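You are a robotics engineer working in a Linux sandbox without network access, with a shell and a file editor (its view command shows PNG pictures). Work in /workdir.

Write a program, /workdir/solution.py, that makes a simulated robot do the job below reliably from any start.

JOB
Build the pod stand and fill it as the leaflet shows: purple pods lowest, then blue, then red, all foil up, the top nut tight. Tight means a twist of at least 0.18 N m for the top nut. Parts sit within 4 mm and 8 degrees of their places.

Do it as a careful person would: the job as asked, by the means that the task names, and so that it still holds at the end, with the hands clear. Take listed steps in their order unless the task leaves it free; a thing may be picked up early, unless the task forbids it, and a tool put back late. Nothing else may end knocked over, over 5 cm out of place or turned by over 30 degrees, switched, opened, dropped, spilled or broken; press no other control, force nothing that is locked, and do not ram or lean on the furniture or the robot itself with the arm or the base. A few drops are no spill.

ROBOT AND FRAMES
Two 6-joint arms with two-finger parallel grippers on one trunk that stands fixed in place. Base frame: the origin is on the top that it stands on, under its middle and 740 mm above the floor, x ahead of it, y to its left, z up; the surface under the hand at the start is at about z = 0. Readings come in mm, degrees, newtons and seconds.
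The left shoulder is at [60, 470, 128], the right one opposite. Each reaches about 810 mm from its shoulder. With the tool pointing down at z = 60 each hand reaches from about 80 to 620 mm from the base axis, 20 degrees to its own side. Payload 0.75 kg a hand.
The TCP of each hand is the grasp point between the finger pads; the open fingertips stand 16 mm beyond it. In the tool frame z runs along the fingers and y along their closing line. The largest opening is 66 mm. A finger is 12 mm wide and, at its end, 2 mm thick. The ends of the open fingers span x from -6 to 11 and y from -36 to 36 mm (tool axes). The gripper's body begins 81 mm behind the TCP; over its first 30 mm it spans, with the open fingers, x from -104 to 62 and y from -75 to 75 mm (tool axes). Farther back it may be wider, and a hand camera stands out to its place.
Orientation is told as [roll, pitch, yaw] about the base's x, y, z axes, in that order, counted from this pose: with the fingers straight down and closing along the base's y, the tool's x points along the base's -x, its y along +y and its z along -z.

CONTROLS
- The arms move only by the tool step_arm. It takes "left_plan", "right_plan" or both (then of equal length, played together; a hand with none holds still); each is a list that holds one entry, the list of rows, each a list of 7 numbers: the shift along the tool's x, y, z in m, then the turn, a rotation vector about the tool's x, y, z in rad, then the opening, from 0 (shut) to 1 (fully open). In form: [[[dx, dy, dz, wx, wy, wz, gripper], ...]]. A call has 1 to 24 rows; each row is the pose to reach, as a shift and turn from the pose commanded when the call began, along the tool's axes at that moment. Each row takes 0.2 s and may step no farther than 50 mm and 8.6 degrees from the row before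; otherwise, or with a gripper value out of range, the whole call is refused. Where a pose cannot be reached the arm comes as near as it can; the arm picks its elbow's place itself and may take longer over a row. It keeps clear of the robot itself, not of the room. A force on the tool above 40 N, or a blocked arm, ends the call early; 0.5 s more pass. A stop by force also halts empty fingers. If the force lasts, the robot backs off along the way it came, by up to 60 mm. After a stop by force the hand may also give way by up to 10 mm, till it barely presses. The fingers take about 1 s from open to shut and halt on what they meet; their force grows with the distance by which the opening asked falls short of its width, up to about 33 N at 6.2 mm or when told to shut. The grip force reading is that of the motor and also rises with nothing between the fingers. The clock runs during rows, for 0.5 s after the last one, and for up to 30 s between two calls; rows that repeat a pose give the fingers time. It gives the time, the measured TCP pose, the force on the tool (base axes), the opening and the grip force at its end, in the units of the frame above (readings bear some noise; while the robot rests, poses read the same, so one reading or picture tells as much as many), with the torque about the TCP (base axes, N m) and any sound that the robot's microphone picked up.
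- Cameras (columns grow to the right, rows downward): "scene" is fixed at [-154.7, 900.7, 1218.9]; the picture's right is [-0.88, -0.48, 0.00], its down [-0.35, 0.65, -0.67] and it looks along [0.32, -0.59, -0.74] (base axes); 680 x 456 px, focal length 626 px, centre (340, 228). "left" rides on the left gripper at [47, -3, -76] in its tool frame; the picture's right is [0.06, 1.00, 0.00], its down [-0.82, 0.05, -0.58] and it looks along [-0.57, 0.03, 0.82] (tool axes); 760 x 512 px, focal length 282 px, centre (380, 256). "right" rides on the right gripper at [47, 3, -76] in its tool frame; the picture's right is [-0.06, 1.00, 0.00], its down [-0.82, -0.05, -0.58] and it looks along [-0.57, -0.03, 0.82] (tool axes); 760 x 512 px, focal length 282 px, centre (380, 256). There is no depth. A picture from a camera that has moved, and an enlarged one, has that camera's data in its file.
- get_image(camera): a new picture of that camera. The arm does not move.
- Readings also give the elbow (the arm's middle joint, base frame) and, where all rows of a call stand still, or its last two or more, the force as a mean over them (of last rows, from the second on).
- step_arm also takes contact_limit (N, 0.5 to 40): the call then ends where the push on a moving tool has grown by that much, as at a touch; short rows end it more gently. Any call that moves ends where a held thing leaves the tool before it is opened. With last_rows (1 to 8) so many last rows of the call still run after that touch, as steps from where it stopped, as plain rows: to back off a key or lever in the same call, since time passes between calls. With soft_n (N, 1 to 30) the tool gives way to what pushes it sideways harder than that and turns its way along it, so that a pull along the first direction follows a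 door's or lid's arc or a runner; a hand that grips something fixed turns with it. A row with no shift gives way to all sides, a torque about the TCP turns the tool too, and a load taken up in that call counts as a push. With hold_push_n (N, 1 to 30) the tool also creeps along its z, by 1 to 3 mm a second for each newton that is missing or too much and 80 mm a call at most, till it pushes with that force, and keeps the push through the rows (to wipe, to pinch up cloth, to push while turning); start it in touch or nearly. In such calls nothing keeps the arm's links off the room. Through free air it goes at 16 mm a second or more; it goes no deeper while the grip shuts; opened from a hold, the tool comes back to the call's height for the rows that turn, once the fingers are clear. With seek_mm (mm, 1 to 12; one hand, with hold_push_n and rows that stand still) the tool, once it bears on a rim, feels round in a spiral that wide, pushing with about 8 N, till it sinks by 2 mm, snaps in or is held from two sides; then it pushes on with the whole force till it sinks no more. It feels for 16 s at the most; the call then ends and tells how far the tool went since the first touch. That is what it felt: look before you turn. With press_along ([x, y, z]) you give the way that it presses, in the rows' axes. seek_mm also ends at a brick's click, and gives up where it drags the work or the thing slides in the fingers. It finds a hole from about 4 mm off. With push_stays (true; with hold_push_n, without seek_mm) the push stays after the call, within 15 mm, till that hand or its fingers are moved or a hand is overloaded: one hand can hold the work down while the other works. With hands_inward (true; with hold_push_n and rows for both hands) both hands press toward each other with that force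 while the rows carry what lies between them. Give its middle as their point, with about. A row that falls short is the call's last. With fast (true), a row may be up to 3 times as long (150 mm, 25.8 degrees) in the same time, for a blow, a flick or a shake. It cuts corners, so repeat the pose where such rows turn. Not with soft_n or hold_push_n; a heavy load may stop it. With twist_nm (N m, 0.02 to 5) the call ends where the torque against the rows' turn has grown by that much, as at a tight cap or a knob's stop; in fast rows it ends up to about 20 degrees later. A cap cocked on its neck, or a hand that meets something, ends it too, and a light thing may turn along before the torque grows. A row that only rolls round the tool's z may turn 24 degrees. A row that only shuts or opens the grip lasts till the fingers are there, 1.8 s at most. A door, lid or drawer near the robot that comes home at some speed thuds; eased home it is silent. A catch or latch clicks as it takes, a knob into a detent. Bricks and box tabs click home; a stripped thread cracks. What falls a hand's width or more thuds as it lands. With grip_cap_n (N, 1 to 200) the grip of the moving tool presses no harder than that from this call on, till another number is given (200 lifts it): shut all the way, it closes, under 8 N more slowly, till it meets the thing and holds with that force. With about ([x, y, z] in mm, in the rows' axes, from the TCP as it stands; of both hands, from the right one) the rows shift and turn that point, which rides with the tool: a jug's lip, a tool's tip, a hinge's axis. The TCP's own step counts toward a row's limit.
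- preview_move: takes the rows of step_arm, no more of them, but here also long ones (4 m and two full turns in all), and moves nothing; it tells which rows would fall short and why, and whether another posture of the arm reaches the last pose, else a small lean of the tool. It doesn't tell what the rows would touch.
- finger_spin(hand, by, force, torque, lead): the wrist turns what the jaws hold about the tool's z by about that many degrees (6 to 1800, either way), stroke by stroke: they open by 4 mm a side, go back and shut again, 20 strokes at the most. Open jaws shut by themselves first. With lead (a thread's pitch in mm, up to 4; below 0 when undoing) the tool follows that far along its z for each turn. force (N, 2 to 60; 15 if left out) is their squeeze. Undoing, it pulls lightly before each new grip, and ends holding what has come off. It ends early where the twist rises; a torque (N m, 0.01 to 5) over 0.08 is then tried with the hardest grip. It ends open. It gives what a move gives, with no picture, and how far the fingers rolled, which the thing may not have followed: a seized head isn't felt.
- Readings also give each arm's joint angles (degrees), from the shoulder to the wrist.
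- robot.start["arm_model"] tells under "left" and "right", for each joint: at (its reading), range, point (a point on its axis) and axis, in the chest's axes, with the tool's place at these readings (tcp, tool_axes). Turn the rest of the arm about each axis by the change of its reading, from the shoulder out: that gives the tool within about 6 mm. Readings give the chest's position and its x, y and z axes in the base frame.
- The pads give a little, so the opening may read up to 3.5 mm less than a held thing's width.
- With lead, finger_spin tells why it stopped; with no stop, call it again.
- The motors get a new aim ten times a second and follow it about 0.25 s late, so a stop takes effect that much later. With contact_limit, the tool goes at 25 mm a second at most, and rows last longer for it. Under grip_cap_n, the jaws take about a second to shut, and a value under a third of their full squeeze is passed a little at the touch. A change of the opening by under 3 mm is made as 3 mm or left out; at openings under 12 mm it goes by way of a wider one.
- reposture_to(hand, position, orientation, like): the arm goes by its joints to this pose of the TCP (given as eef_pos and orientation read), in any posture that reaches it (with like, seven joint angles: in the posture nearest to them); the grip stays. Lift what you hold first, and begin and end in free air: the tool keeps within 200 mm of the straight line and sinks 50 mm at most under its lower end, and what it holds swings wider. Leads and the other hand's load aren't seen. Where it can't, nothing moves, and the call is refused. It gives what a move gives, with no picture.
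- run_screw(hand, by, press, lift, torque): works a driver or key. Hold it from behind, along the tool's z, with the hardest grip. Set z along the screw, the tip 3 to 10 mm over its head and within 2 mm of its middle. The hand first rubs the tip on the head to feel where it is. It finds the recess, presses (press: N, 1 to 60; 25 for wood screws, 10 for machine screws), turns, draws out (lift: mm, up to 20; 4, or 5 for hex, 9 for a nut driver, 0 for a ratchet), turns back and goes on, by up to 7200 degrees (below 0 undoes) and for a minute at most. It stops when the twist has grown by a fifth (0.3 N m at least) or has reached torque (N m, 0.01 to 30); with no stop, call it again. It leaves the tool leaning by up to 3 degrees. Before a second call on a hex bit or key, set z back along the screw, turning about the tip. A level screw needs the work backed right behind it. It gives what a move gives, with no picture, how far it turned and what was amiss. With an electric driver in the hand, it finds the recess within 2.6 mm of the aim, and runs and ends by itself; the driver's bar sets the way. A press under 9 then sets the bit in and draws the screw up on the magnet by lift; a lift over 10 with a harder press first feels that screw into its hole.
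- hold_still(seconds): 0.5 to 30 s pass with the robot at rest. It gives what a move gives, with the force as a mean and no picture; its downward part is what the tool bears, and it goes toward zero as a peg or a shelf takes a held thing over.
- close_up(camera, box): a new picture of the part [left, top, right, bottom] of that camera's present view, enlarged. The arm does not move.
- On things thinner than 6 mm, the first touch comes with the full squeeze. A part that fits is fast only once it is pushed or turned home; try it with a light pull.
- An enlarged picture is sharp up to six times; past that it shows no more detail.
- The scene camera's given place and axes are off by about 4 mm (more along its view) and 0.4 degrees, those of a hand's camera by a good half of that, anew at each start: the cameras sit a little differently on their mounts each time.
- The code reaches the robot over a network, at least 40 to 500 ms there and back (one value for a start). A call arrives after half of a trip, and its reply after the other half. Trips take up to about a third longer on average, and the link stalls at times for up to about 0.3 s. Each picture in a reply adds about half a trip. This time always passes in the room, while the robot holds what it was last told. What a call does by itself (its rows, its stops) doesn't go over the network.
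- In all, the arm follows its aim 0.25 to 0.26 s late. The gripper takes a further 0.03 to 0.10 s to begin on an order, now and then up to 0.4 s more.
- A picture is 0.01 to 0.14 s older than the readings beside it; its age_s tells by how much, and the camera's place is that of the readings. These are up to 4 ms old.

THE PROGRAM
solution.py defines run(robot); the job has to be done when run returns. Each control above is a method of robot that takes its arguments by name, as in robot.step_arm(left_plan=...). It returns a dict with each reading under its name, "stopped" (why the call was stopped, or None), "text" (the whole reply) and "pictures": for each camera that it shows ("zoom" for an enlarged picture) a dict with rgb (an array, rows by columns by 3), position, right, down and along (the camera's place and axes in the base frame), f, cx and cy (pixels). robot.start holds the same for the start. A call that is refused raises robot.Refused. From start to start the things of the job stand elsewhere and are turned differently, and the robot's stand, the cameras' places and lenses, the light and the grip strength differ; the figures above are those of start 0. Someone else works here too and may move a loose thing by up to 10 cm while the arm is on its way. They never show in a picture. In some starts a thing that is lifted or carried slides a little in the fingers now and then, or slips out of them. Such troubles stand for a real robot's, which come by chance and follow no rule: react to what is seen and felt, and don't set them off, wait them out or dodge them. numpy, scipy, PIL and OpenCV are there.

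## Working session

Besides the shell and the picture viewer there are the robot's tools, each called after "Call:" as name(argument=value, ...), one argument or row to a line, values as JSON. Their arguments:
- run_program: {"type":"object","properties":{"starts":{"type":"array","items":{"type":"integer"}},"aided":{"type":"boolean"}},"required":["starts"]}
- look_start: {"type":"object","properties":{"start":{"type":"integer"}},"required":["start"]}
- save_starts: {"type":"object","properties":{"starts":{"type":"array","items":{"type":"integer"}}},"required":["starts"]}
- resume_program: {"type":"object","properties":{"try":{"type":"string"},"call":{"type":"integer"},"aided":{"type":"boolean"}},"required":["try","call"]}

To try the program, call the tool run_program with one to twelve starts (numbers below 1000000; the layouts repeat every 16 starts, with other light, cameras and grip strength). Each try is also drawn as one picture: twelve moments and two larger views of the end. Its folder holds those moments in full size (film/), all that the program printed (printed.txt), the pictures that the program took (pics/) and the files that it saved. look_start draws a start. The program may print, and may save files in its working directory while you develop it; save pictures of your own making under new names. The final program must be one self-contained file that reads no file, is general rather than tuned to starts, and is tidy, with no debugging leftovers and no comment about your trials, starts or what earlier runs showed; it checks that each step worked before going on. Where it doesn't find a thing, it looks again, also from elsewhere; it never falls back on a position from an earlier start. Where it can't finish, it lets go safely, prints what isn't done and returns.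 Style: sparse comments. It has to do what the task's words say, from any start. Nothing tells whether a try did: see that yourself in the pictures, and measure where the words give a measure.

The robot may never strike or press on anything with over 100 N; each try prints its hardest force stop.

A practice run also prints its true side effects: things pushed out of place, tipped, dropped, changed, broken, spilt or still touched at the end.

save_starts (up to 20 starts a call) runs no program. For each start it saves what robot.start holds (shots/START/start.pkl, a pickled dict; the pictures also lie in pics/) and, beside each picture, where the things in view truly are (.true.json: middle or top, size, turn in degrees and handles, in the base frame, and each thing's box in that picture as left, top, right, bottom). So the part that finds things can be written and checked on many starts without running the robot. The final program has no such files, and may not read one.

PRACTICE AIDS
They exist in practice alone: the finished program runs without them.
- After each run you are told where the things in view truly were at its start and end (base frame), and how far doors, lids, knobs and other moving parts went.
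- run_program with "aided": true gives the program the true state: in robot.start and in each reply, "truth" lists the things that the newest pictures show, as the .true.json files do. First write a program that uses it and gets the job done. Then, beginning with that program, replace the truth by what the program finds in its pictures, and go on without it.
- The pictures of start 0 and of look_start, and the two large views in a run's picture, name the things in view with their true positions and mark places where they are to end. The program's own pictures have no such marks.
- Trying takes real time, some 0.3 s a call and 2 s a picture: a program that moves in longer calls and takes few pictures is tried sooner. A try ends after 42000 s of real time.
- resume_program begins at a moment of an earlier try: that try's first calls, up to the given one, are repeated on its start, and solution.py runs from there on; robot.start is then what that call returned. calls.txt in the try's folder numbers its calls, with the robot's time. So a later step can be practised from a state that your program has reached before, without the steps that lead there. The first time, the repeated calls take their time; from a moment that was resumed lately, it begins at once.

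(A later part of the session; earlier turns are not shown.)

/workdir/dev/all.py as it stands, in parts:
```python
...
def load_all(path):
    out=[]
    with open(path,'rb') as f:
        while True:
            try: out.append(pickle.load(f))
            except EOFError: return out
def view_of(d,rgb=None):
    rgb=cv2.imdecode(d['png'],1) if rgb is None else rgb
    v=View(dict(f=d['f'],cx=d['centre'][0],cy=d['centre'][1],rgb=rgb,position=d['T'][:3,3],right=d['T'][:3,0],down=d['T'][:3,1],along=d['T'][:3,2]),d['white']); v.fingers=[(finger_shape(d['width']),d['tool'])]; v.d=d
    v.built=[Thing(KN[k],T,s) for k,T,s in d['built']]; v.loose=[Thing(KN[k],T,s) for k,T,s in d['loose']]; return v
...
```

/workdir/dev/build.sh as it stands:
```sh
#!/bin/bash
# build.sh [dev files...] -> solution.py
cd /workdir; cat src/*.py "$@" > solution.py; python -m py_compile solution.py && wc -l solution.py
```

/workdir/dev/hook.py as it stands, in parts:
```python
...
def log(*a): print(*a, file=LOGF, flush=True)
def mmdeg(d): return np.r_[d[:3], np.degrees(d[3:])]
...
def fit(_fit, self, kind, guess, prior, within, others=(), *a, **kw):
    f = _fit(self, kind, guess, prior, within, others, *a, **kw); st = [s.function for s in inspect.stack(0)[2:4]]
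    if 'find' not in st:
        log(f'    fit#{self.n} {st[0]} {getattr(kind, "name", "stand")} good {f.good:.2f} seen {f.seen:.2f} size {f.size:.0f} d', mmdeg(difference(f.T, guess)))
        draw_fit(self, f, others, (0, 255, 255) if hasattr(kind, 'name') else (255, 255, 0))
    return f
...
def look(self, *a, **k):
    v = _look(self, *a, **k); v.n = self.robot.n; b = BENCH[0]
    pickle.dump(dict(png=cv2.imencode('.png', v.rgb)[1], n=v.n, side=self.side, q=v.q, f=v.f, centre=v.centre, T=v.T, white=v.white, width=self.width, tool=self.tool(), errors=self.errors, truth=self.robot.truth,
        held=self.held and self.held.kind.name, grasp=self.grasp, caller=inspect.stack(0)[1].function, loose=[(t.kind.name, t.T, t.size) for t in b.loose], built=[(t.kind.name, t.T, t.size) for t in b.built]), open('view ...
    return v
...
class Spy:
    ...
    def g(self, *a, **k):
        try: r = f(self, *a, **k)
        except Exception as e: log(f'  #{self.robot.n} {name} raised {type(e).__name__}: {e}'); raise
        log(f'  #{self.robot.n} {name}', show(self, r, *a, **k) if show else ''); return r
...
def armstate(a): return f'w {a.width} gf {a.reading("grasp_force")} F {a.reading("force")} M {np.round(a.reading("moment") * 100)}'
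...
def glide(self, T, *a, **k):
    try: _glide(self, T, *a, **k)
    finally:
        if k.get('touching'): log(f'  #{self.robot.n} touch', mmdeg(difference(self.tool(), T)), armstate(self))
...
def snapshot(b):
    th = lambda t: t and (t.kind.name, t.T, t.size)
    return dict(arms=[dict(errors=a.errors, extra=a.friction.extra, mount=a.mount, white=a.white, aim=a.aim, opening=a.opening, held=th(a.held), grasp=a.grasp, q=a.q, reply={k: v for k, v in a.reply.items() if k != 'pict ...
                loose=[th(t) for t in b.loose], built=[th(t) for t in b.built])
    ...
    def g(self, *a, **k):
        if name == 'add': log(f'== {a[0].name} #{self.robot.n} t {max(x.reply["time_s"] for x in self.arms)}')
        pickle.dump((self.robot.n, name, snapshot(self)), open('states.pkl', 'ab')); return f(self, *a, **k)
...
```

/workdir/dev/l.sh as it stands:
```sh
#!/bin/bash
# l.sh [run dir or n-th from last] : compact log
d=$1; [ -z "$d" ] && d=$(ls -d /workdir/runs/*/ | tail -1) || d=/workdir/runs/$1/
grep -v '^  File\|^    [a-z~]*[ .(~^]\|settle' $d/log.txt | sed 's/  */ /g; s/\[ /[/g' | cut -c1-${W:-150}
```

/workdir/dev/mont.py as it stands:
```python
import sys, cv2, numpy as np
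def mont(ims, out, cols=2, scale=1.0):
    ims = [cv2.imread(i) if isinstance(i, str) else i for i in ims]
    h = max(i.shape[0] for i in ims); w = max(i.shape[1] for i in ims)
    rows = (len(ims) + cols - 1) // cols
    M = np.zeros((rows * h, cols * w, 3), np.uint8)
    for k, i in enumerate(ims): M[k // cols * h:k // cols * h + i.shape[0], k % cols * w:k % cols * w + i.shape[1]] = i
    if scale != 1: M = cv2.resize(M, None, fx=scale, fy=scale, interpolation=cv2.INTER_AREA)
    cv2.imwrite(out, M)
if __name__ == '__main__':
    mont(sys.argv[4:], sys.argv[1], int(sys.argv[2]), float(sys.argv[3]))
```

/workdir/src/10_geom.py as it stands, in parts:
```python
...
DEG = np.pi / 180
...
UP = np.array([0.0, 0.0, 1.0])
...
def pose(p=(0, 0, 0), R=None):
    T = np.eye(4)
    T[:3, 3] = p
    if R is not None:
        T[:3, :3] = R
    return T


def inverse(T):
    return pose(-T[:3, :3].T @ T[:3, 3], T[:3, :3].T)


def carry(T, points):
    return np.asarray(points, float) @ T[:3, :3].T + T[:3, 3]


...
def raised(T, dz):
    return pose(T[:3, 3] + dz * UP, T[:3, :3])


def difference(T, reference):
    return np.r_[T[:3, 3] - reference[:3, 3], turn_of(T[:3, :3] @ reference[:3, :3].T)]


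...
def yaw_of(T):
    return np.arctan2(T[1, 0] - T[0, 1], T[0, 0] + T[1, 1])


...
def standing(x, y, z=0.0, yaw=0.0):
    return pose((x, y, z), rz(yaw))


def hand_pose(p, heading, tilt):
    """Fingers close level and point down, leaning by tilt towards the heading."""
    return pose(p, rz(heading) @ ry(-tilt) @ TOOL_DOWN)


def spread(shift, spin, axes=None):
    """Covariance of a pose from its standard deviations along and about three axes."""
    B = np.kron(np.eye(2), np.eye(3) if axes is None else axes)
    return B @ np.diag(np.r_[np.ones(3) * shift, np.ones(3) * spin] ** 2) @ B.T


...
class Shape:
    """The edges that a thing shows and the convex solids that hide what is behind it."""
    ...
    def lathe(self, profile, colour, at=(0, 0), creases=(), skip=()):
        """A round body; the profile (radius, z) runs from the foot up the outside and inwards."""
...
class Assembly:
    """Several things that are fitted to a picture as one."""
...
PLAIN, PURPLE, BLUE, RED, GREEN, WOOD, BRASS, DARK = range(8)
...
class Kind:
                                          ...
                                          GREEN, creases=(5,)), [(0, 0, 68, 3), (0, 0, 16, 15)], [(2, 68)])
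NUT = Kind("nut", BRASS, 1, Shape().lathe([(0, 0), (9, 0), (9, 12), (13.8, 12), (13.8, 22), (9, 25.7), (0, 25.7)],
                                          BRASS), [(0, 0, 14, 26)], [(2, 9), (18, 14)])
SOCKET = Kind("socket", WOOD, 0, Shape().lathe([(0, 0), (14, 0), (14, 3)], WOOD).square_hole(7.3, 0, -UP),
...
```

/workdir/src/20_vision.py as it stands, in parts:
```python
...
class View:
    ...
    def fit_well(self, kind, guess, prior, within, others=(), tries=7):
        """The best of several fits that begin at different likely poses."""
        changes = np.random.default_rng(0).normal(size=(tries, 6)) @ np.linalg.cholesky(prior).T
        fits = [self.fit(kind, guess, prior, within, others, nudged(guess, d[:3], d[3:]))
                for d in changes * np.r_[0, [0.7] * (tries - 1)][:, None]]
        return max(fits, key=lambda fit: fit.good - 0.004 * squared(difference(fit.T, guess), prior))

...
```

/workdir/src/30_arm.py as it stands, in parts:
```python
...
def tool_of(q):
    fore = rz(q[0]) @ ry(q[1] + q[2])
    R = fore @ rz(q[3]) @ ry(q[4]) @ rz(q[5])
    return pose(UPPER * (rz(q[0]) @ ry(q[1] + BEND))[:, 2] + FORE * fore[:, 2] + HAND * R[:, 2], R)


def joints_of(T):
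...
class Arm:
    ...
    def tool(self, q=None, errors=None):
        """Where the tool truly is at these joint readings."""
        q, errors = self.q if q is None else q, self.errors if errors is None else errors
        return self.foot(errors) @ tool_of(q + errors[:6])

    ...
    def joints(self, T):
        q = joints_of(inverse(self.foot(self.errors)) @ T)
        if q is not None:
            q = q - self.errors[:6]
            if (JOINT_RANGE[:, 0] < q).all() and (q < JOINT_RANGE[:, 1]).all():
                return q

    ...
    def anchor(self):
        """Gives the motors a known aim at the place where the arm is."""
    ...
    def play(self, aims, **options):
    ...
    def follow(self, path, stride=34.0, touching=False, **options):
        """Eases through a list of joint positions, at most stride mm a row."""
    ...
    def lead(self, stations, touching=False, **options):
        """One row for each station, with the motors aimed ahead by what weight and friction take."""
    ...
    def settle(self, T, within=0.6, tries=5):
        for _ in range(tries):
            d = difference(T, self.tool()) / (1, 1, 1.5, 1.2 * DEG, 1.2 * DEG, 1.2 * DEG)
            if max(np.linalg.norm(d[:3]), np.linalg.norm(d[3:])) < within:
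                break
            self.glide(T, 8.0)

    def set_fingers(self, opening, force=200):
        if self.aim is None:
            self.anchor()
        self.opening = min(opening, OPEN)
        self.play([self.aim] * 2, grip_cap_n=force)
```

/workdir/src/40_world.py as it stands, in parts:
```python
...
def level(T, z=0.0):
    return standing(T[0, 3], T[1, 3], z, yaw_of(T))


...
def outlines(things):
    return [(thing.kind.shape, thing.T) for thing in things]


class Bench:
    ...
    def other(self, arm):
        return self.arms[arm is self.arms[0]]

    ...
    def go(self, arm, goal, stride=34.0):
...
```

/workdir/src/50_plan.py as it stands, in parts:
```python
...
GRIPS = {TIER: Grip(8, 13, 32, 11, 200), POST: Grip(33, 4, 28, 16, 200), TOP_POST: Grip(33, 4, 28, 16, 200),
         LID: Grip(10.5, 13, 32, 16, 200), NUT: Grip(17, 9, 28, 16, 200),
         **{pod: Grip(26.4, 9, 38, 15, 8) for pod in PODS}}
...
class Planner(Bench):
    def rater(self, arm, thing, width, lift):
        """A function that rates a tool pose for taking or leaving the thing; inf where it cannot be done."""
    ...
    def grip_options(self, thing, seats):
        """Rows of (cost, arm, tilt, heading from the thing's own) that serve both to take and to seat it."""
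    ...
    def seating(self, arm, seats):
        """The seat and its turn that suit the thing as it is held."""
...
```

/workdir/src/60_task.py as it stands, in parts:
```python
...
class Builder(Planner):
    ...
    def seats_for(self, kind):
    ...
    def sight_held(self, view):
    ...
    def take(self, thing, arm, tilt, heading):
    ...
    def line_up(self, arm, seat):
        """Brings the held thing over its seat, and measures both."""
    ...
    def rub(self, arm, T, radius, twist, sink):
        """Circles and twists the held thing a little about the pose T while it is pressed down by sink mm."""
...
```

```bash
cd /workdir && sed -i 's/(9, 12), (13.8, 12), (13.8, 22), (9, 25.7), (0, 25.7)/(9, 13), (13.8, 13), (13.8, 23), (9, 26.7), (0, 26.7)/; s/(0, 0, 14, 26)/(0, 0, 14, 27)/' src/10_geom.py && sed -i 's/NUT: Grip(17,/NUT: Grip(18,/' src/50_plan.py && cat > dev/r.py <<'EOF'

RESUME = ('020_start0', 443)
def main(b):
    thing = next(t for t in b.loose if t.kind is NUT); thing.T = standing(461.7, -49)
    seats = b.seats_for(NUT); opts = b.grip_options(thing, seats); log([(round(c, 1), a.side, round(t / DEG), round(h / DEG)) for c, a, t, h in opts[:8]])
    _, arm, tilt, heading = opts[0]
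    b.take(thing, arm, tilt, heading)
    seat = b.seating(arm, seats); b.line_up(arm, seat)
    back = inverse(arm.grasp); entry = raised(seat.T, 14)
    rate = b.rater(arm, thing, 37, 38); log('rates', [round(rate(seat.T @ standing(0, 0, 0, y * DEG) @ back), 1) for y in range(-120, 121, 15)])
    arm.glide(raised(entry, 5) @ back, 8.0); arm.settle(raised(entry, 3.5) @ back, 0.6, 4)
    for dz in (0, -3, -6):
        arm.glide(raised(entry, dz) @ back, 3.0, touching=True); log('h', (arm.tool() @ arm.grasp)[2, 3] - seat.T[2, 3])
    b.rub(arm, entry, 1.5, 2 * DEG, 7); log('h', (arm.tool() @ arm.grasp)[2, 3] - seat.T[2, 3])
    v = arm.look(); b.sight_held(v); log('h', (arm.tool() @ arm.grasp)[2, 3] - seat.T[2, 3])
    pickle.dump((b.robot.n, 'x', snapshot(b)), open('states.pkl', 'ab')); log('snap', b.robot.n)
    o = b.other(arm); s = arm.sign
    b.go(o, o.joints(hand_pose((seat.T[0, 3] - 30, seat.T[1, 3] - 130 * s, 230), 80 * s * DEG, 50 * DEG))); o.look(seat.T[:3, 3] + 15 * UP, 3)
EOF
dev/build.sh dev/hook.py dev/r.py
```

```text
1409 solution.py
```

Call:
resume_program(
  try="020_start0",
  call=443,
  aided=true,
)

```text
start 0: the program ran to its end; ended at 814 s after 22 calls; force stops 0; side effects: ps knob is still touched; picture: runs/021_start0/film.png
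truly, at the start (base frame, mm): pod tier middle [366.0, 185.0, 7.0], turned -3.0 degrees; ristretto coffee pod middle [265.0, -115.0, 14.0], turned 4.0 degrees; ristretto coffee pod middle [193.0, -80.0, 14.0], turned 123.0 degrees; ristretto coffee pod middle [479.0, -211.0, 14.0], turned -130.0 degrees; ristretto coffee pod middle [168.0, -348.0, 14.0], turned 158.0 degrees; post middle [387.0, -189.0, 37.0], turned 75.0 degrees; pod tier middle [303.0, 347.0, 7.0], turned -97.0 degrees; lungo coffee pod middle [331.0, -92.0, 14.0], turned 9.0 degrees; lungo coffee pod middle [418.0, -348.0, 14.0], turned -103.0 degrees; lungo coffee pod middle [206.0, -247.0, 14.0], turned 91.0 degrees; lungo coffee pod middle [229.0, -451.0, 14.0], turned -118.0 degrees; post middle [501.0, 61.0, 37.0], turned 17.0 degrees; pod tier middle [562.0, 245.0, 7.0], turned -73.0 degrees; decaf coffee pod middle [494.0, -293.0, 14.0], turned 30.0 degrees; decaf coffee pod middle [486.0, -404.0, 14.0], turned 140.0 degrees; decaf coffee pod middle [279.0, -177.0, 14.0], turned -3.0 degrees
truly, at the end (base frame, mm): pod tier middle [345.0, 20.0, 81.0], turned 0.0 degrees; ristretto coffee pod middle [344.0, -29.0, 34.0], turned 17.0 degrees; ristretto coffee pod middle [347.0, 67.0, 34.0], turned 138.0 degrees; ristretto coffee pod middle [393.0, 18.0, 34.0], turned -118.0 degrees; ristretto coffee pod middle [298.0, 22.0, 34.0], turned 65.0 degrees; post middle [345.0, 20.0, 125.0], turned 89.0 degrees; pod tier middle [345.0, 20.0, 139.0], turned 179.0 degrees; lungo coffee pod middle [344.0, -27.0, 92.0], turned -22.0 degrees; lungo coffee pod middle [346.0, 67.0, 91.0], turned -103.0 degrees; lungo coffee pod middle [298.0, 21.0, 92.0], turned 53.0 degrees; lungo coffee pod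 middle [394.0, 20.0, 91.0], turned 149.0 degrees; post middle [345.0, 20.0, 67.0], turned 0.0 degrees; pod tier middle [345.0, 20.0, 23.0], turned -92.0 degrees; decaf coffee pod middle [393.0, 20.0, 149.0], turned 106.0 degrees; decaf coffee pod middle [345.0, -28.0, 150.0], turned 37.0 degrees; decaf coffee pod middle [297.0, 21.0, 150.0], turned 155.0 degrees
```

```bash
cd /workdir && W=200 dev/l.sh; ls runs/021*/pics | tail -4
```

```text
[(np.float64(5.6), 'right', 40, 90), (np.float64(5.7), 'right', 40, 105), (np.float64(5.8), 'right', 40, 120), (np.float64(6.1), 'right', 33, 90), (np.float64(6.3), 'right', 33, 75), (np.float64(6.3),
 fit#446 sight nut good 0.82 seen 1.00 size 255 d [-0. -0.1 0.9 0.3 0.1 0. ]
 #449 set_fingers w 26.6 gf 32.9 F [1.5 0.4 2.9] M [-2. 17. 15.]
 #450 take nut [461.4 -48.7] right tilt 40 w 26.6 q [36.1 33.4 79. 40.9 47.4 -73. ]
 fit#454 sight_held nut good 0.75 seen 0.89 size 304 d [1.6 2. -0.3 1.4 -0.7 0. ]
 fit#454 sight_stand stand good 0.10 seen 0.61 size 888 d [-1.4 -1.5 0.3 0. -0. -0. ]
rates [inf, inf, inf, inf, np.float64(2.4), np.float64(0.5), np.float64(0.4), np.float64(0.3), np.float64(0.1), np.float64(0.2), np.float64(0.4), np.float64(0.5), np.float64(0.9), inf, inf, inf, inf]
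 #459 touch [-0.2 0.3 0.3 0. 0.1 -0.2] w 26.6 gf 33.2 F [3.9 6.7 3.1] M [-6. 11. -1.]
h 14.292142787193939
 #460 touch [-0.1 -0.2 -0.1 -0.2 0.1 -0.1] w 26.6 gf 32.7 F [4. 6.9 2.3] M [-12. 7. -1.]
h 10.891005516162323
 #461 touch [0.1 0. 1.1 -0.1 0. -0.1] w 26.6 gf 33.2 F [3.6 7.5 1.2] M [-12. 9. -2.]
h 9.090377832140206
 #462 rub r 1.5 [0.6 2. -5.5 0.3 -0.3 -0.1] w 26.6 gf 33.1 F [-3.7 -6.7 -0.5] M [5. 6. 4.]
h 8.491678805914518
 fit#463 sight_held nut good 0.72 seen 0.95 size 327 d [-0. -0. 0. 0.2 -0.3 0. ]
h 8.211947535787004
snap 463
513_right.json
513_right.png
515_zoom.json
515_zoom.png
```

```bash
cd /workdir && rm -f /tmp/o.png; python - <<'EOF'
import cv2,numpy as np
a=[cv2.resize(cv2.imread('/workdir/runs/021_start0/'+p),(640,431)) for p in ('ov_454.jpg','pics/515_zoom.png')]
cv2.imwrite('/tmp/o.png',np.hstack(a))
EOF
```

```text
(no output)
```

View /tmp/o.png

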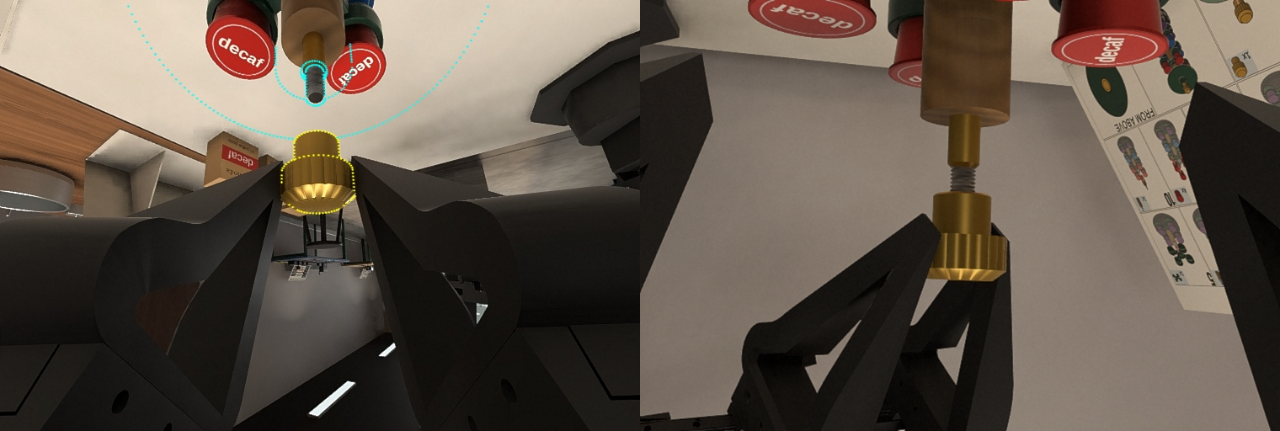

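```bash
cd /workdir && ls runs/021_start0/film; diff <(cut -d' ' -f1,2,4 runs/020_start0/calls.txt | head -443) <(cut -d' ' -f1,2,4 runs/021_start0/calls.txt | head -443) | head; ls runs/021_start0/pics | wc -l; ls runs/020_start0/pics | tail -12
```

```text
00_217s.png
01_242s.png
02_273s.png
03_325s.png
04_365s.png
05_408s.png
06_455s.png
07_508s.png
08_566s.png
09_664s.png
10_736s.png
11_814s.png
276,363c276,363
< 276 486.7 step_arm
< 277 488.1 step_arm
< 278 488.1 get_image
< 279 490.4 step_arm
< 280 491.4 step_arm
< 281 492.3 step_arm
< 282 493.3 step_arm
< 283 497.7 step_arm
< 284 499.2 step_arm
10
459_left.json
459_left.png
469_left.json
469_left.png
472_left.json
472_left.png
482_left.json
482_left.png
491_left.json
491_left.png
495_right.json
495_right.png
```

View /workdir/runs/021_start0/film.png

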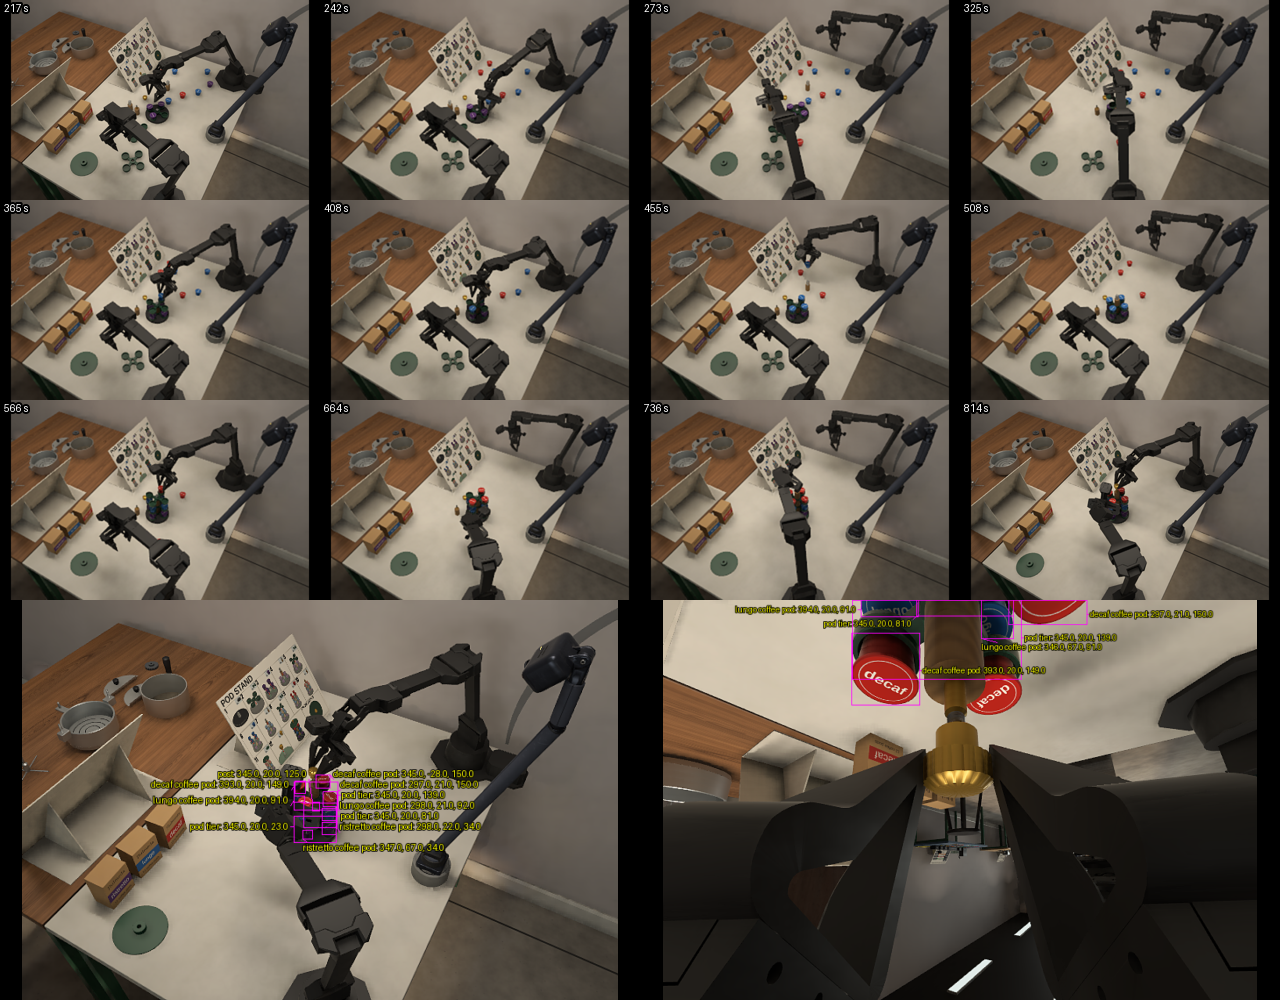

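```bash
cd /workdir; cat > dev/r.py <<'EOF'

RESUME = ('020_start0', 443)
def main(b):
    b.built.pop()
    thing = next(t for t in b.loose if t.kind is NUT); thing.T = standing(461.7, -49)
    seats = b.seats_for(NUT); opts = b.grip_options(thing, seats)
    _, arm, tilt, heading = opts[0]
    b.take(thing, arm, tilt, heading)
    seat = b.seating(arm, seats); seat.T = seat.T @ standing(0, 0, 0, 50 * DEG); b.line_up(arm, seat)
    back = inverse(arm.grasp); entry = raised(seat.T, 14)
    arm.glide(raised(entry, 5) @ back, 8.0); arm.settle(raised(entry, 3.5) @ back, 0.6, 4)
    arm.glide(raised(entry, -8) @ back, 3.0, touching=True)
    h = lambda: (arm.tool() @ arm.grasp)[2, 3] - seat.T[2, 3]
    z = h(); T = seat.T
    for k in range(14):
        P = [raised(T, z - 1.5) @ standing(0, 0, 0, -a * DEG) @ back for a in np.linspace(0, 105, 22)]
        stop = None
        try: arm.lead([arm.joints(p) for p in P[1:]], touching=True, twist_nm=0.25)
        except Interrupted as e: stop = str(e)
        log(f'stroke {k} h {h():.1f} turned {yaw_of(inverse(T) @ arm.tool() @ arm.grasp) / DEG:.0f}', stop, armstate(arm), mmdeg(difference(arm.tool(), P[-1])))
        if stop: break
        arm.set_fingers(38)
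        arm.follow([arm.joints(raised(p, 1.5)) for p in P[::-1]], 30.)
        v = arm.look(); st = Assembly([(s, inverse(T) @ S) for s, S in outlines(b.built[-6:])])
        f = v.fit_well(NUT, raised(T, z), spread((2, 2, 2), (1 * DEG, 1 * DEG, .001)), 3); g = v.fit_well(st, T, spread(1.5, (.2 * DEG, .2 * DEG, 3 * DEG)), 3, [(NUT.shape, f.T)])
        z = f.T[2, 3] - T[2, 3]; log(f'  nut z {z:.2f} rel {f.T[2, 3] - g.T[2, 3]:.2f}')
        T = standing(f.T[0, 3], f.T[1, 3], T[2, 3], yaw_of(T))
        arm.settle(raised(T, z) @ back, 0.9, 3); arm.set_fingers(0)
EOF
dev/build.sh dev/hook.py dev/r.py
```

```text
1419 solution.py
```

Call:
resume_program(
  try="020_start0",
  call=443,
)

```text
start 0: the program ran to its end; ended at 1003 s after 99 calls; force stops 0; side effects: ps knob is still touched; picture: runs/022_start0/film.png
truly, at the start (base frame, mm): pod tier middle [366.0, 185.0, 7.0], turned -3.0 degrees; ristretto coffee pod middle [265.0, -115.0, 14.0], turned 4.0 degrees; ristretto coffee pod middle [193.0, -80.0, 14.0], turned 123.0 degrees; ristretto coffee pod middle [479.0, -211.0, 14.0], turned -130.0 degrees; ristretto coffee pod middle [168.0, -348.0, 14.0], turned 158.0 degrees; post middle [387.0, -189.0, 37.0], turned 75.0 degrees; pod tier middle [303.0, 347.0, 7.0], turned -97.0 degrees; lungo coffee pod middle [331.0, -92.0, 14.0], turned 9.0 degrees; lungo coffee pod middle [418.0, -348.0, 14.0], turned -103.0 degrees; lungo coffee pod middle [206.0, -247.0, 14.0], turned 91.0 degrees; lungo coffee pod middle [229.0, -451.0, 14.0], turned -118.0 degrees; post middle [501.0, 61.0, 37.0], turned 17.0 degrees; pod tier middle [562.0, 245.0, 7.0], turned -73.0 degrees; decaf coffee pod middle [494.0, -293.0, 14.0], turned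 30.0 degrees; decaf coffee pod middle [486.0, -404.0, 14.0], turned 140.0 degrees; decaf coffee pod middle [279.0, -177.0, 14.0], turned -3.0 degrees
truly, at the end (base frame, mm): pod tier middle [345.0, 20.0, 81.0], turned -4.0 degrees; ristretto coffee pod middle [344.0, -29.0, 34.0], turned 17.0 degrees; ristretto coffee pod middle [347.0, 67.0, 34.0], turned 138.0 degrees; ristretto coffee pod middle [393.0, 18.0, 34.0], turned -118.0 degrees; ristretto coffee pod middle [298.0, 22.0, 34.0], turned 65.0 degrees; post middle [345.0, 20.0, 125.0], turned 85.0 degrees; pod tier middle [345.0, 20.0, 139.0], turned 173.0 degrees; lungo coffee pod middle [341.0, -27.0, 92.0], turned -26.0 degrees; lungo coffee pod middle [349.0, 67.0, 91.0], turned -107.0 degrees; lungo coffee pod middle [298.0, 24.0, 91.0], turned 49.0 degrees; lungo coffee pod middle [393.0, 17.0, 92.0], turned 146.0 degrees; post middle [345.0, 20.0, 67.0], turned -3.0 degrees; pod tier middle [345.0, 20.0, 23.0], turned -92.0 degrees; decaf coffee pod middle [392.0, 15.0, 150.0], turned 100.0 degrees; decaf coffee pod middle [339.0, -27.0, 150.0], turned 29.0 degrees; decaf coffee pod middle [298.0, 26.0, 149.0], turned 149.0 degrees
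```

```bash
cd /workdir && W=230 dev/l.sh | grep -v 'set_fingers w 3'
```

```text
 fit#446 sight nut good 0.82 seen 1.00 size 255 d [0. -0.1 1. 0.3 0. -0. ]
 #452 set_fingers w 26.6 gf 33.5 F [1.8 0.4 -0.5] M [3. 5. 10.]
 #453 take nut [461.6 -49. ] right tilt 40 w 26.6 q [36.1 33.6 79. 41.3 47.2 -73.3]
 fit#457 sight_held nut good 0.59 seen 0.95 size 328 d [-0.7 2.4 -0. 1.4 1. 0. ]
 fit#457 sight_stand stand good 0.72 seen 0.25 size 828 d [-2.2 -0.9 -0. 1.5 0.7 -0.4]
 #461 touch [-0.8 -0.1 6.7 0.6 -0.3 -0.2] w 26.6 gf 32.7 F [6.9 8.6 4.4] M [-11. 7. 1.]
stroke 0 h 10.8 turned -105 None w 26.6 gf 32.9 F [-3.1 -11.1 -5.2] M [9. 6. 13.] [-1.8 -0.7 -0.4 0.5 0.6 -0.1]
 fit#465 main nut good 0.67 seen 1.00 size 338 d [-0.3 1.5 -3.6 0.9 0.3 0. ]
 fit#465 main stand good 0.62 seen 0.51 size 1192 d [0.6 -0.3 0.3 0.2 0.3 0.2]
 nut z 9.15 rel 8.85
 #468 set_fingers w 26.6 gf 32.9 F [-7.3 -8.8 -0.2] M [5. -15. 0.]
stroke 1 h 9.5 turned -106 None w 26.6 gf 32.9 F [-1.1 -10.5 -0.6] M [1. -6. 16.] [0.8 -1.3 1.8 0.6 -0. -0.6]
 fit#472 main nut good 0.71 seen 1.00 size 334 d [-0.1 1.2 -1.4 1. 0.3 -0. ]
 fit#472 main stand good 0.54 seen 0.58 size 1364 d [0.8 -0.3 0.2 0.2 0.4 -5.7]
 nut z 7.73 rel 7.49
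 #474 set_fingers w 26.6 gf 32.6 F [-0.5 -1.4 0.8] M [-8. 10. 5.]
stroke 2 h 8.2 turned -106 None w 26.6 gf 33.1 F [-2.7 -11.1 0.4] M [-10. -16. 9.] [2.7 -2. 2. 0.2 0.1 -0.9]
 fit#478 main nut good 0.72 seen 1.00 size 340 d [-0.1 -0.1 -0.2 0. -1.8 0. ]
 fit#478 main stand good 0.54 seen 0.58 size 1383 d [0.9 -0.6 0.2 0.6 0.5 -5.4]
 nut z 7.52 rel 7.28
 #479 set_fingers w 26.6 gf 33.1 F [-5.6 -5.1 0.7] M [-6. -4. -7.]
stroke 3 h 7.7 turned -106 None w 26.6 gf 33.0 F [-1.7 -11.4 0.6] M [-5. -4. 13.] [2.5 -2. 1.7 0.5 0.2 -0.9]
 fit#483 main nut good 0.64 seen 1.00 size 341 d [-0. 0.3 -0.6 1. -0.3 0. ]
 fit#483 main stand good 0.54 seen 0.58 size 1379 d [0.8 -0.3 0.2 0.3 0.4 -5.7]
 nut z 6.91 rel 6.70
 #484 set_fingers w 26.6 gf 33.1 F [-4.3 -3.5 0. ] M [-5. -4. -7.]
stroke 4 h 7.8 turned -106 None w 26.6 gf 33.0 F [-1.2 -11.7 0. ] M [-3. -7. 18.] [2.6 -1.8 2.4 0.3 -0. -0.9]
 fit#488 main nut good 0.59 seen 1.00 size 342 d [0. -0.2 -0.3 1.1 -0. 0. ]
 fit#488 main stand good 0.53 seen 0.58 size 1393 d [0.8 -0.3 0.2 0.3 0.4 -5.8]
 nut z 6.63 rel 6.48
 #489 set_fingers w 26.6 gf 32.3 F [-3.6 -2.9 -0.1] M [-19. 7. -5.]
stroke 5 h 7.5 turned -106 None w 26.6 gf 33.5 F [-1.5 -10.3 0.6] M [7. -18. 7.] [2.4 -2.1 2.4 0.5 0.2 -0.9]
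 fit#493 main nut good 0.59 seen 1.00 size 344 d [0.3 -0.1 -0.2 1.2 0.5 -0. ]
 fit#493 main stand good 0.52 seen 0.58 size 1378 d [0.9 -0.1 0.2 0.2 0.3 -5.8]
 nut z 6.40 rel 6.20
 #494 set_fingers w 26.6 gf 32.9 F [-3.7 -3.3 -0.3] M [-9. 3. -5.]
stroke 6 h 7.5 turned -106 None w 26.6 gf 33.2 F [-2.7 -10. -0.8] M [5. -13. 14.] [2.3 -1.7 2.6 0.2 0.3 -0.6]
 fit#498 main nut good 0.69 seen 1.00 size 340 d [-0.1 -0. -0.4 1.3 -0.4 0. ]
 fit#498 main stand good 0.57 seen 0.58 size 1377 d [1.1 -0.8 0.1 0.8 0.5 -5.6]
 nut z 6.00 rel 5.93
 #499 set_fingers w 26.6 gf 33.5 F [-3.5 -2.3 -0.7] M [-9. 3. -1.]
stroke 7 h 6.9 turned -106 None w 26.6 gf 32.8 F [-1.4 -9. -0.6] M [-18. -7. 12.] [2.6 -2.4 2.4 0.5 0.2 -0.8]
 fit#503 main nut good 0.73 seen 1.00 size 337 d [-0.2 0.3 -0.4 1.1 -0.3 0. ]
 fit#503 main stand good 0.59 seen 0.59 size 1396 d [0.9 -0.6 0. 0.8 0.5 -5.5]
 nut z 5.56 rel 5.56
 #504 set_fingers w 26.6 gf 33.7 F [-5.3 -5.8 0. ] M [-10. 2. -1.]
stroke 8 h 6.7 turned -106 None w 26.6 gf 33.2 F [-2.1 -10.9 -0.5] M [-8. -4. 16.] [2.6 -2. 2.7 0.4 0.2 -1.1]
 fit#508 main nut good 0.66 seen 1.00 size 346 d [0. 0. -0.3 1.2 0.3 -0. ]
 fit#508 main stand good 0.53 seen 0.57 size 1373 d [0.9 -0.3 0. 0.7 0.4 -5.5]
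 nut z 5.22 rel 5.22
 #510 set_fingers w 26.6 gf 32.8 F [6.8 10.1 3.2] M [-17. 4. -2.]
stroke 9 h 5.2 turned -106 None w 26.6 gf 32.2 F [-1.6 -9.8 -0.6] M [-2. -8. 15.] [2.9 -2. 1.5 0.4 0.1 -1. ]
 fit#514 main nut good 0.65 seen 1.00 size 342 d [-0. -0.2 -0.2 1. 0.3 -0. ]
 fit#514 main stand good 0.54 seen 0.59 size 1422 d [0.6 -0. 0.3 0.2 0.3 -5.8]
 nut z 5.05 rel 4.78
 #515 set_fingers w 26.9 gf 32.9 F [-7.4 -8.2 -0.3] M [-2. -3. -13.]
stroke 10 h 5.4 turned -106 None w 26.9 gf 32.9 F [-2.6 -11. -0.9] M [-9. -5. 13.] [2.8 -1.7 1.9 0.5 0.2 -0.9]
 fit#519 main nut good 0.67 seen 1.00 size 341 d [-0.1 0.1 -0.5 1. -0.1 0. ]
 fit#519 main stand good 0.54 seen 0.58 size 1379 d [0.7 -0.4 0.1 0.6 0.4 -5.6]
 nut z 4.52 rel 4.41
 #521 set_fingers w 26.6 gf 32.6 F [-1.5 -0.9 0.3] M [-13. 6. -3.]
stroke 11 h 4.9 turned -106 None w 26.6 gf 32.8 F [-0.7 -9.9 0.6] M [0. -6. 13.] [3.4 -2.3 1.9 0.2 0.3 -1. ]
 fit#525 main nut good 0.64 seen 1.00 size 343 d [0.2 -0.3 -0.2 0.9 0.3 -0. ]
 fit#525 main stand good 0.55 seen 0.59 size 1431 d [0.8 -0.4 0.2 0.6 0.4 -5.6]
 nut z 4.35 rel 4.16
 #526 set_fingers w 26.6 gf 32.8 F [-3. -2.3 0.3] M [-14. 1. -2.]
stroke 12 h 4.6 turned -106 None w 26.6 gf 32.7 F [-1.5 -10.8 0.4] M [1. -8. 17.] [2.5 -2.1 1.8 0.6 0.1 -0.8]
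 fit#530 main nut good 0.71 seen 1.00 size 337 d [0.1 0.1 -0.7 1.1 0.6 -0. ]
 fit#530 main stand good 0.53 seen 0.61 size 1466 d [1. -0.5 -0.2 0.7 0.5 -5.6]
 nut z 3.70 rel 3.85
 #534 set_fingers w 26.9 gf 33.2 F [7.1 7.2 0.5] M [-4. 7. 14.]
stroke 13 h 3.2 turned -106 None w 26.9 gf 32.5 F [-3.1 -10.5 -0.5] M [13. -2. 16.] [0.3 -1.4 1.1 0.5 0.1 -0.6]
 fit#538 main nut good 0.65 seen 1.00 size 343 d [-0. -0.4 -0. 1.2 0.6 -0. ]
 fit#538 main stand good 0.56 seen 0.60 size 1455 d [1. -0.9 -0.2 1. 0.6 -5.3]
 nut z 3.68 rel 3.88
 #542 set_fingers w 26.6 gf 32.6 F [3.7 4.9 4.1] M [-25. 5. 2.]
```

```bash
cd /workdir; rm -f /tmp/o.png; python - <<'EOF'
import cv2,numpy as np
a=[cv2.resize(cv2.imread('/workdir/runs/022_start0/'+p)[0:300,270:500],None,fx=2,fy=2,interpolation=cv2.INTER_CUBIC) for p in ('ov_457.jpg','ov_493.jpg','ov_538.jpg')]
cv2.imwrite('/tmp/o.png',np.hstack(a))
EOF
```

```text
(no output)
```

View /tmp/o.png

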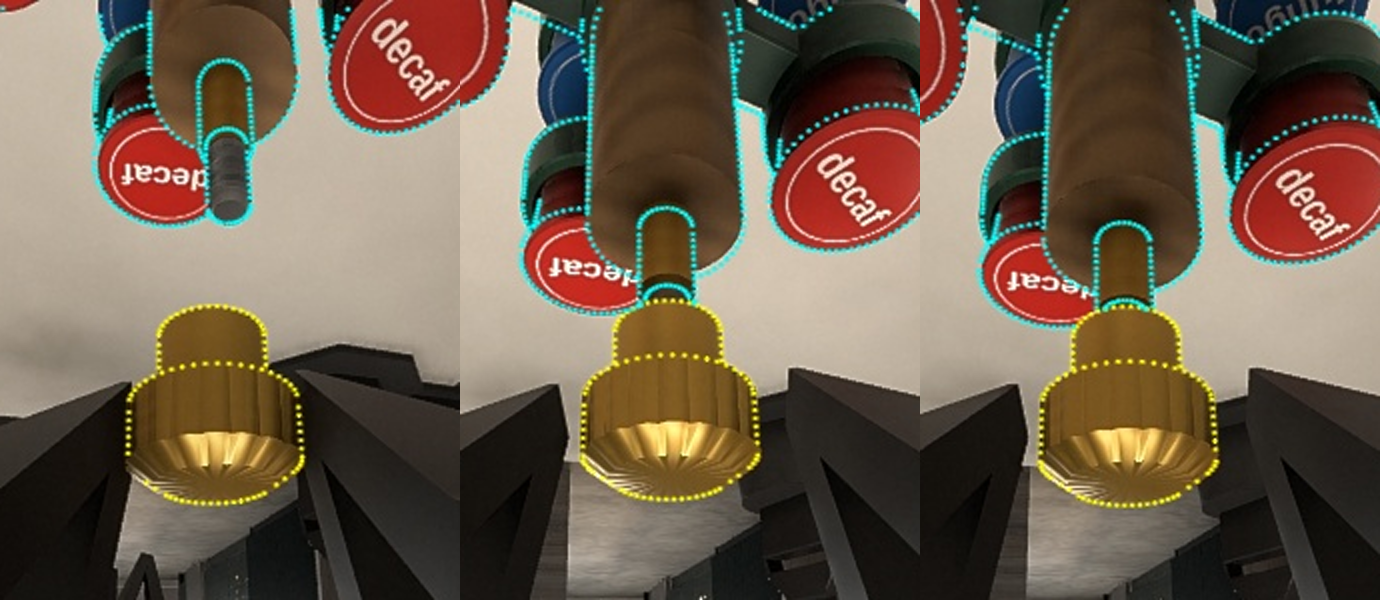

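```bash
cd /workdir && cat > dev/m4.py <<'EOF'
exec(open('/workdir/dev/all.py').read())
S=[]
for d in load_all('runs/020_start0/views.pkl'):
    if d['n'] in (119,144,195,240,257,446): S.append((view_of(d),standing(461.6,-49,1)))
for d in load_all('runs/022_start0/views.pkl'):
    v=view_of(d)
    if d['n'] in (446,): S.append((v,standing(461.6,-49,1)))
    if d['n'] in (457,472,493,514,538): S.append((v,d['tool']@d['grasp']))
pr=spread(3,(1*DEG,1*DEG,.001))
S=[(v,v.fit_well(NUT,T,pr,4).T) for v,T in S]
def score(a,show=False):
    k=Kind('n',BRASS,1,Shape().lathe([(0,0),(a[0],0),(a[0],a[1]),(a[2],a[1]),(a[2],a[3]),(a[4],a[5]),(0,a[5])],BRASS),[(0,0,1,1)],[])
    F=[v.fit(k,level(T,T[2,3]),pr,1.5) for v,T in S]
    if show: print(np.array([f.good for f in F])); print(np.array([f.T[:3,3] for f in F]).T)
    return np.mean([f.good for f in F])
a=np.array([9,13,13.8,23,9,26.7]); best=score(a,True)
for step in (1,.5,.25):
    for _ in range(3):
        for d in [np.eye(6)[i]*(.4 if i in (0,2) else 1) for i in range(6)]+[np.array([0,1,0,1,0,1]),np.array([0,0,0,1,0,1])]:
            for s in (-1,1):
                c=score(a+s*step*d)
                if c>best+.002: best,a=c,a+s*step*d
    print(a,best)
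score(a,True)
for a in ([9,12,13.8,22,9,26],[9,14,13.8,24,9,28],[9,14,13.8,24,10,27]): print(a,score(a))
EOF
python dev/m4.py
```

```text
[0.98 0.99 0.98 0.87 0.91 0.91 0.58 0.71 0.66 0.67 0.64]
[[462.38 462.73 463.42 462.02 461.65 461.53 340.91 337.62 337.91 337.49 337.64]
 [-48.96 -48.52 -49.09 -49.1  -48.59 -48.5   23.45  22.05  21.73  21.99  21.56]
 [ -0.52   0.54   0.47   1.42   0.9    0.87 243.77 214.22 213.08 211.61 210.27]]
[ 8.6 12.  13.8 23.   8.  26.7] 0.881492343135482
[ 8.8 12.5 14.  23.   8.5 26.2] 0.9032020285900179
[ 8.8 12.5 14.  23.   8.5 26.2] 0.9032020285900179
[1.   1.   0.98 0.93 0.89 0.88 0.82 0.9  0.83 0.86 0.84]
[[462.76 463.75 464.59 463.88 461.7  461.56 341.55 338.24 338.37 337.99 338.03]
 [-50.31 -47.58 -49.19 -49.43 -47.9  -47.76  21.54  20.11  20.26  20.36  20.32]
 [ -1.75  -0.44  -0.95  -1.37  -0.17  -0.14 244.89 215.43 213.92 212.58 210.95]]
[9, 12, 13.8, 22, 9, 26] 0.8600311487370379
[9, 14, 13.8, 24, 9, 28] 0.6872361141176019
[9, 14, 13.8, 24, 10, 27] 0.701083003263226
```

```bash
cd /workdir && sed -i 's/(9, 0), (9, 13), (13.8, 13), (13.8, 23), (9, 26.7), (0, 26.7)/(8.9, 0), (8.9, 12.3), (13.9, 12.3), (13.9, 22.6), (8.7, 26), (0, 26)/; s/(0, 0, 14, 27)/(0, 0, 14, 26)/' src/10_geom.py && sed -i 's/NUT: Grip(18,/NUT: Grip(17.5,/' src/50_plan.py && cat > dev/r.py <<'EOF'

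RESUME = ('020_start0', 443)
def main(b):
    b.built.pop()
    thing = next(t for t in b.loose if t.kind is NUT); thing.T = standing(461.7, -49)
    seats = b.seats_for(NUT); opts = b.grip_options(thing, seats)
    _, arm, tilt, heading = opts[0]
    b.take(thing, arm, tilt, heading)
    seat = b.seating(arm, seats); seat.T = seat.T @ standing(0, 0, 0, 50 * DEG); b.line_up(arm, seat)
    back = inverse(arm.grasp); entry = raised(seat.T, 14)
    arm.glide(raised(entry, 5) @ back, 8.0); arm.settle(raised(entry, 3.5) @ back, 0.6, 4)
    arm.glide(raised(entry, -8) @ back, 3.0, touching=True)
    h = lambda: (arm.tool() @ arm.grasp)[2, 3] - seat.T[2, 3]
    z = h(); T = seat.T
    for k in range(30):
        P = [raised(T, z - 1.0) @ standing(0, 0, 0, -a * DEG) @ back for a in np.linspace(0, 105, 22)]
        stop = None
        try: arm.lead([arm.joints(p) for p in P[1:]], touching=True, twist_nm=0.15)
        except Interrupted as e: stop = str(e)
        log(f'stroke {k} h {h():.1f} turned {yaw_of(inverse(T) @ arm.tool() @ arm.grasp) / DEG:.0f}', stop, armstate(arm), mmdeg(difference(arm.tool(), P[-1])))
        if stop and z < 1.5: break
        arm.set_fingers(38); now = yaw_of(inverse(T) @ arm.tool() @ arm.grasp)
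        arm.follow([arm.joints(raised(T, z) @ standing(0, 0, 0, a) @ back) for a in np.linspace(now, 0, 12)], 30.)
        if k % 3 == 0:
            v = arm.look()
            f = v.fit_well(NUT, raised(T, z), spread((2, 2, 2), (1 * DEG, 1 * DEG, .001)), 3)
            z = f.T[2, 3] - T[2, 3]; log(f'  nut z {z:.2f}')
            T = standing(f.T[0, 3], f.T[1, 3], T[2, 3], yaw_of(T))
        else: z -= .37
        arm.settle(raised(T, z) @ back, 0.9, 3); arm.set_fingers(0)
    pickle.dump((b.robot.n, 'x', snapshot(b)), open('states.pkl', 'ab')); log('snap', b.robot.n)
    arm.anchor(); a0 = arm.aim; H = tool_of(a0); c = carry(H @ arm.grasp, (0, 0, 0))
    for k in range(1, 13):
        R = pose(c) @ standing(0, 0, 0, -2.5 * k * DEG) @ pose(-c)
        arm.play([joints_of(R @ H)] * 4)
        log(f'more {2.5 * k} turned {yaw_of(inverse(T) @ arm.tool() @ arm.grasp) / DEG:.1f}', armstate(arm))
EOF
dev/build.sh dev/hook.py dev/r.py
```

```text
1427 solution.py
```

Call:
resume_program(
  try="020_start0",
  call=443,
)

```text
start 0: the program ran to its end; ended at 1133 s after 145 calls; force stops 0; side effects: ps knob is still touched; picture: runs/023_start0/film.png
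truly, at the start (base frame, mm): pod tier middle [366.0, 185.0, 7.0], turned -3.0 degrees; ristretto coffee pod middle [265.0, -115.0, 14.0], turned 4.0 degrees; ristretto coffee pod middle [193.0, -80.0, 14.0], turned 123.0 degrees; ristretto coffee pod middle [479.0, -211.0, 14.0], turned -130.0 degrees; ristretto coffee pod middle [168.0, -348.0, 14.0], turned 158.0 degrees; post middle [387.0, -189.0, 37.0], turned 75.0 degrees; pod tier middle [303.0, 347.0, 7.0], turned -97.0 degrees; lungo coffee pod middle [331.0, -92.0, 14.0], turned 9.0 degrees; lungo coffee pod middle [418.0, -348.0, 14.0], turned -103.0 degrees; lungo coffee pod middle [206.0, -247.0, 14.0], turned 91.0 degrees; lungo coffee pod middle [229.0, -451.0, 14.0], turned -118.0 degrees; post middle [501.0, 61.0, 37.0], turned 17.0 degrees; pod tier middle [562.0, 245.0, 7.0], turned -73.0 degrees; decaf coffee pod middle [494.0, -293.0, 14.0], turned 30.0 degrees; decaf coffee pod middle [486.0, -404.0, 14.0], turned 140.0 degrees; decaf coffee pod middle [279.0, -177.0, 14.0], turned -3.0 degrees
truly, at the end (base frame, mm): pod tier middle [345.0, 20.0, 81.0], turned -8.0 degrees; ristretto coffee pod middle [343.0, -29.0, 34.0], turned 17.0 degrees; ristretto coffee pod middle [347.0, 67.0, 34.0], turned 138.0 degrees; ristretto coffee pod middle [393.0, 18.0, 34.0], turned -118.0 degrees; ristretto coffee pod middle [298.0, 22.0, 34.0], turned 64.0 degrees; post middle [345.0, 20.0, 125.0], turned 77.0 degrees; pod tier middle [345.0, 20.0, 139.0], turned 165.0 degrees; lungo coffee pod middle [338.0, -27.0, 92.0], turned -30.0 degrees; lungo coffee pod middle [352.0, 67.0, 91.0], turned -111.0 degrees; lungo coffee pod middle [298.0, 27.0, 91.0], turned 45.0 degrees; lungo coffee pod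 middle [393.0, 14.0, 92.0], turned 142.0 degrees; post middle [345.0, 20.0, 67.0], turned -6.0 degrees; pod tier middle [345.0, 20.0, 23.0], turned -93.0 degrees; decaf coffee pod middle [391.0, 7.0, 150.0], turned 92.0 degrees; decaf coffee pod middle [332.0, -25.0, 150.0], turned 21.0 degrees; decaf coffee pod middle [299.0, 34.0, 149.0], turned 140.0 degrees
```

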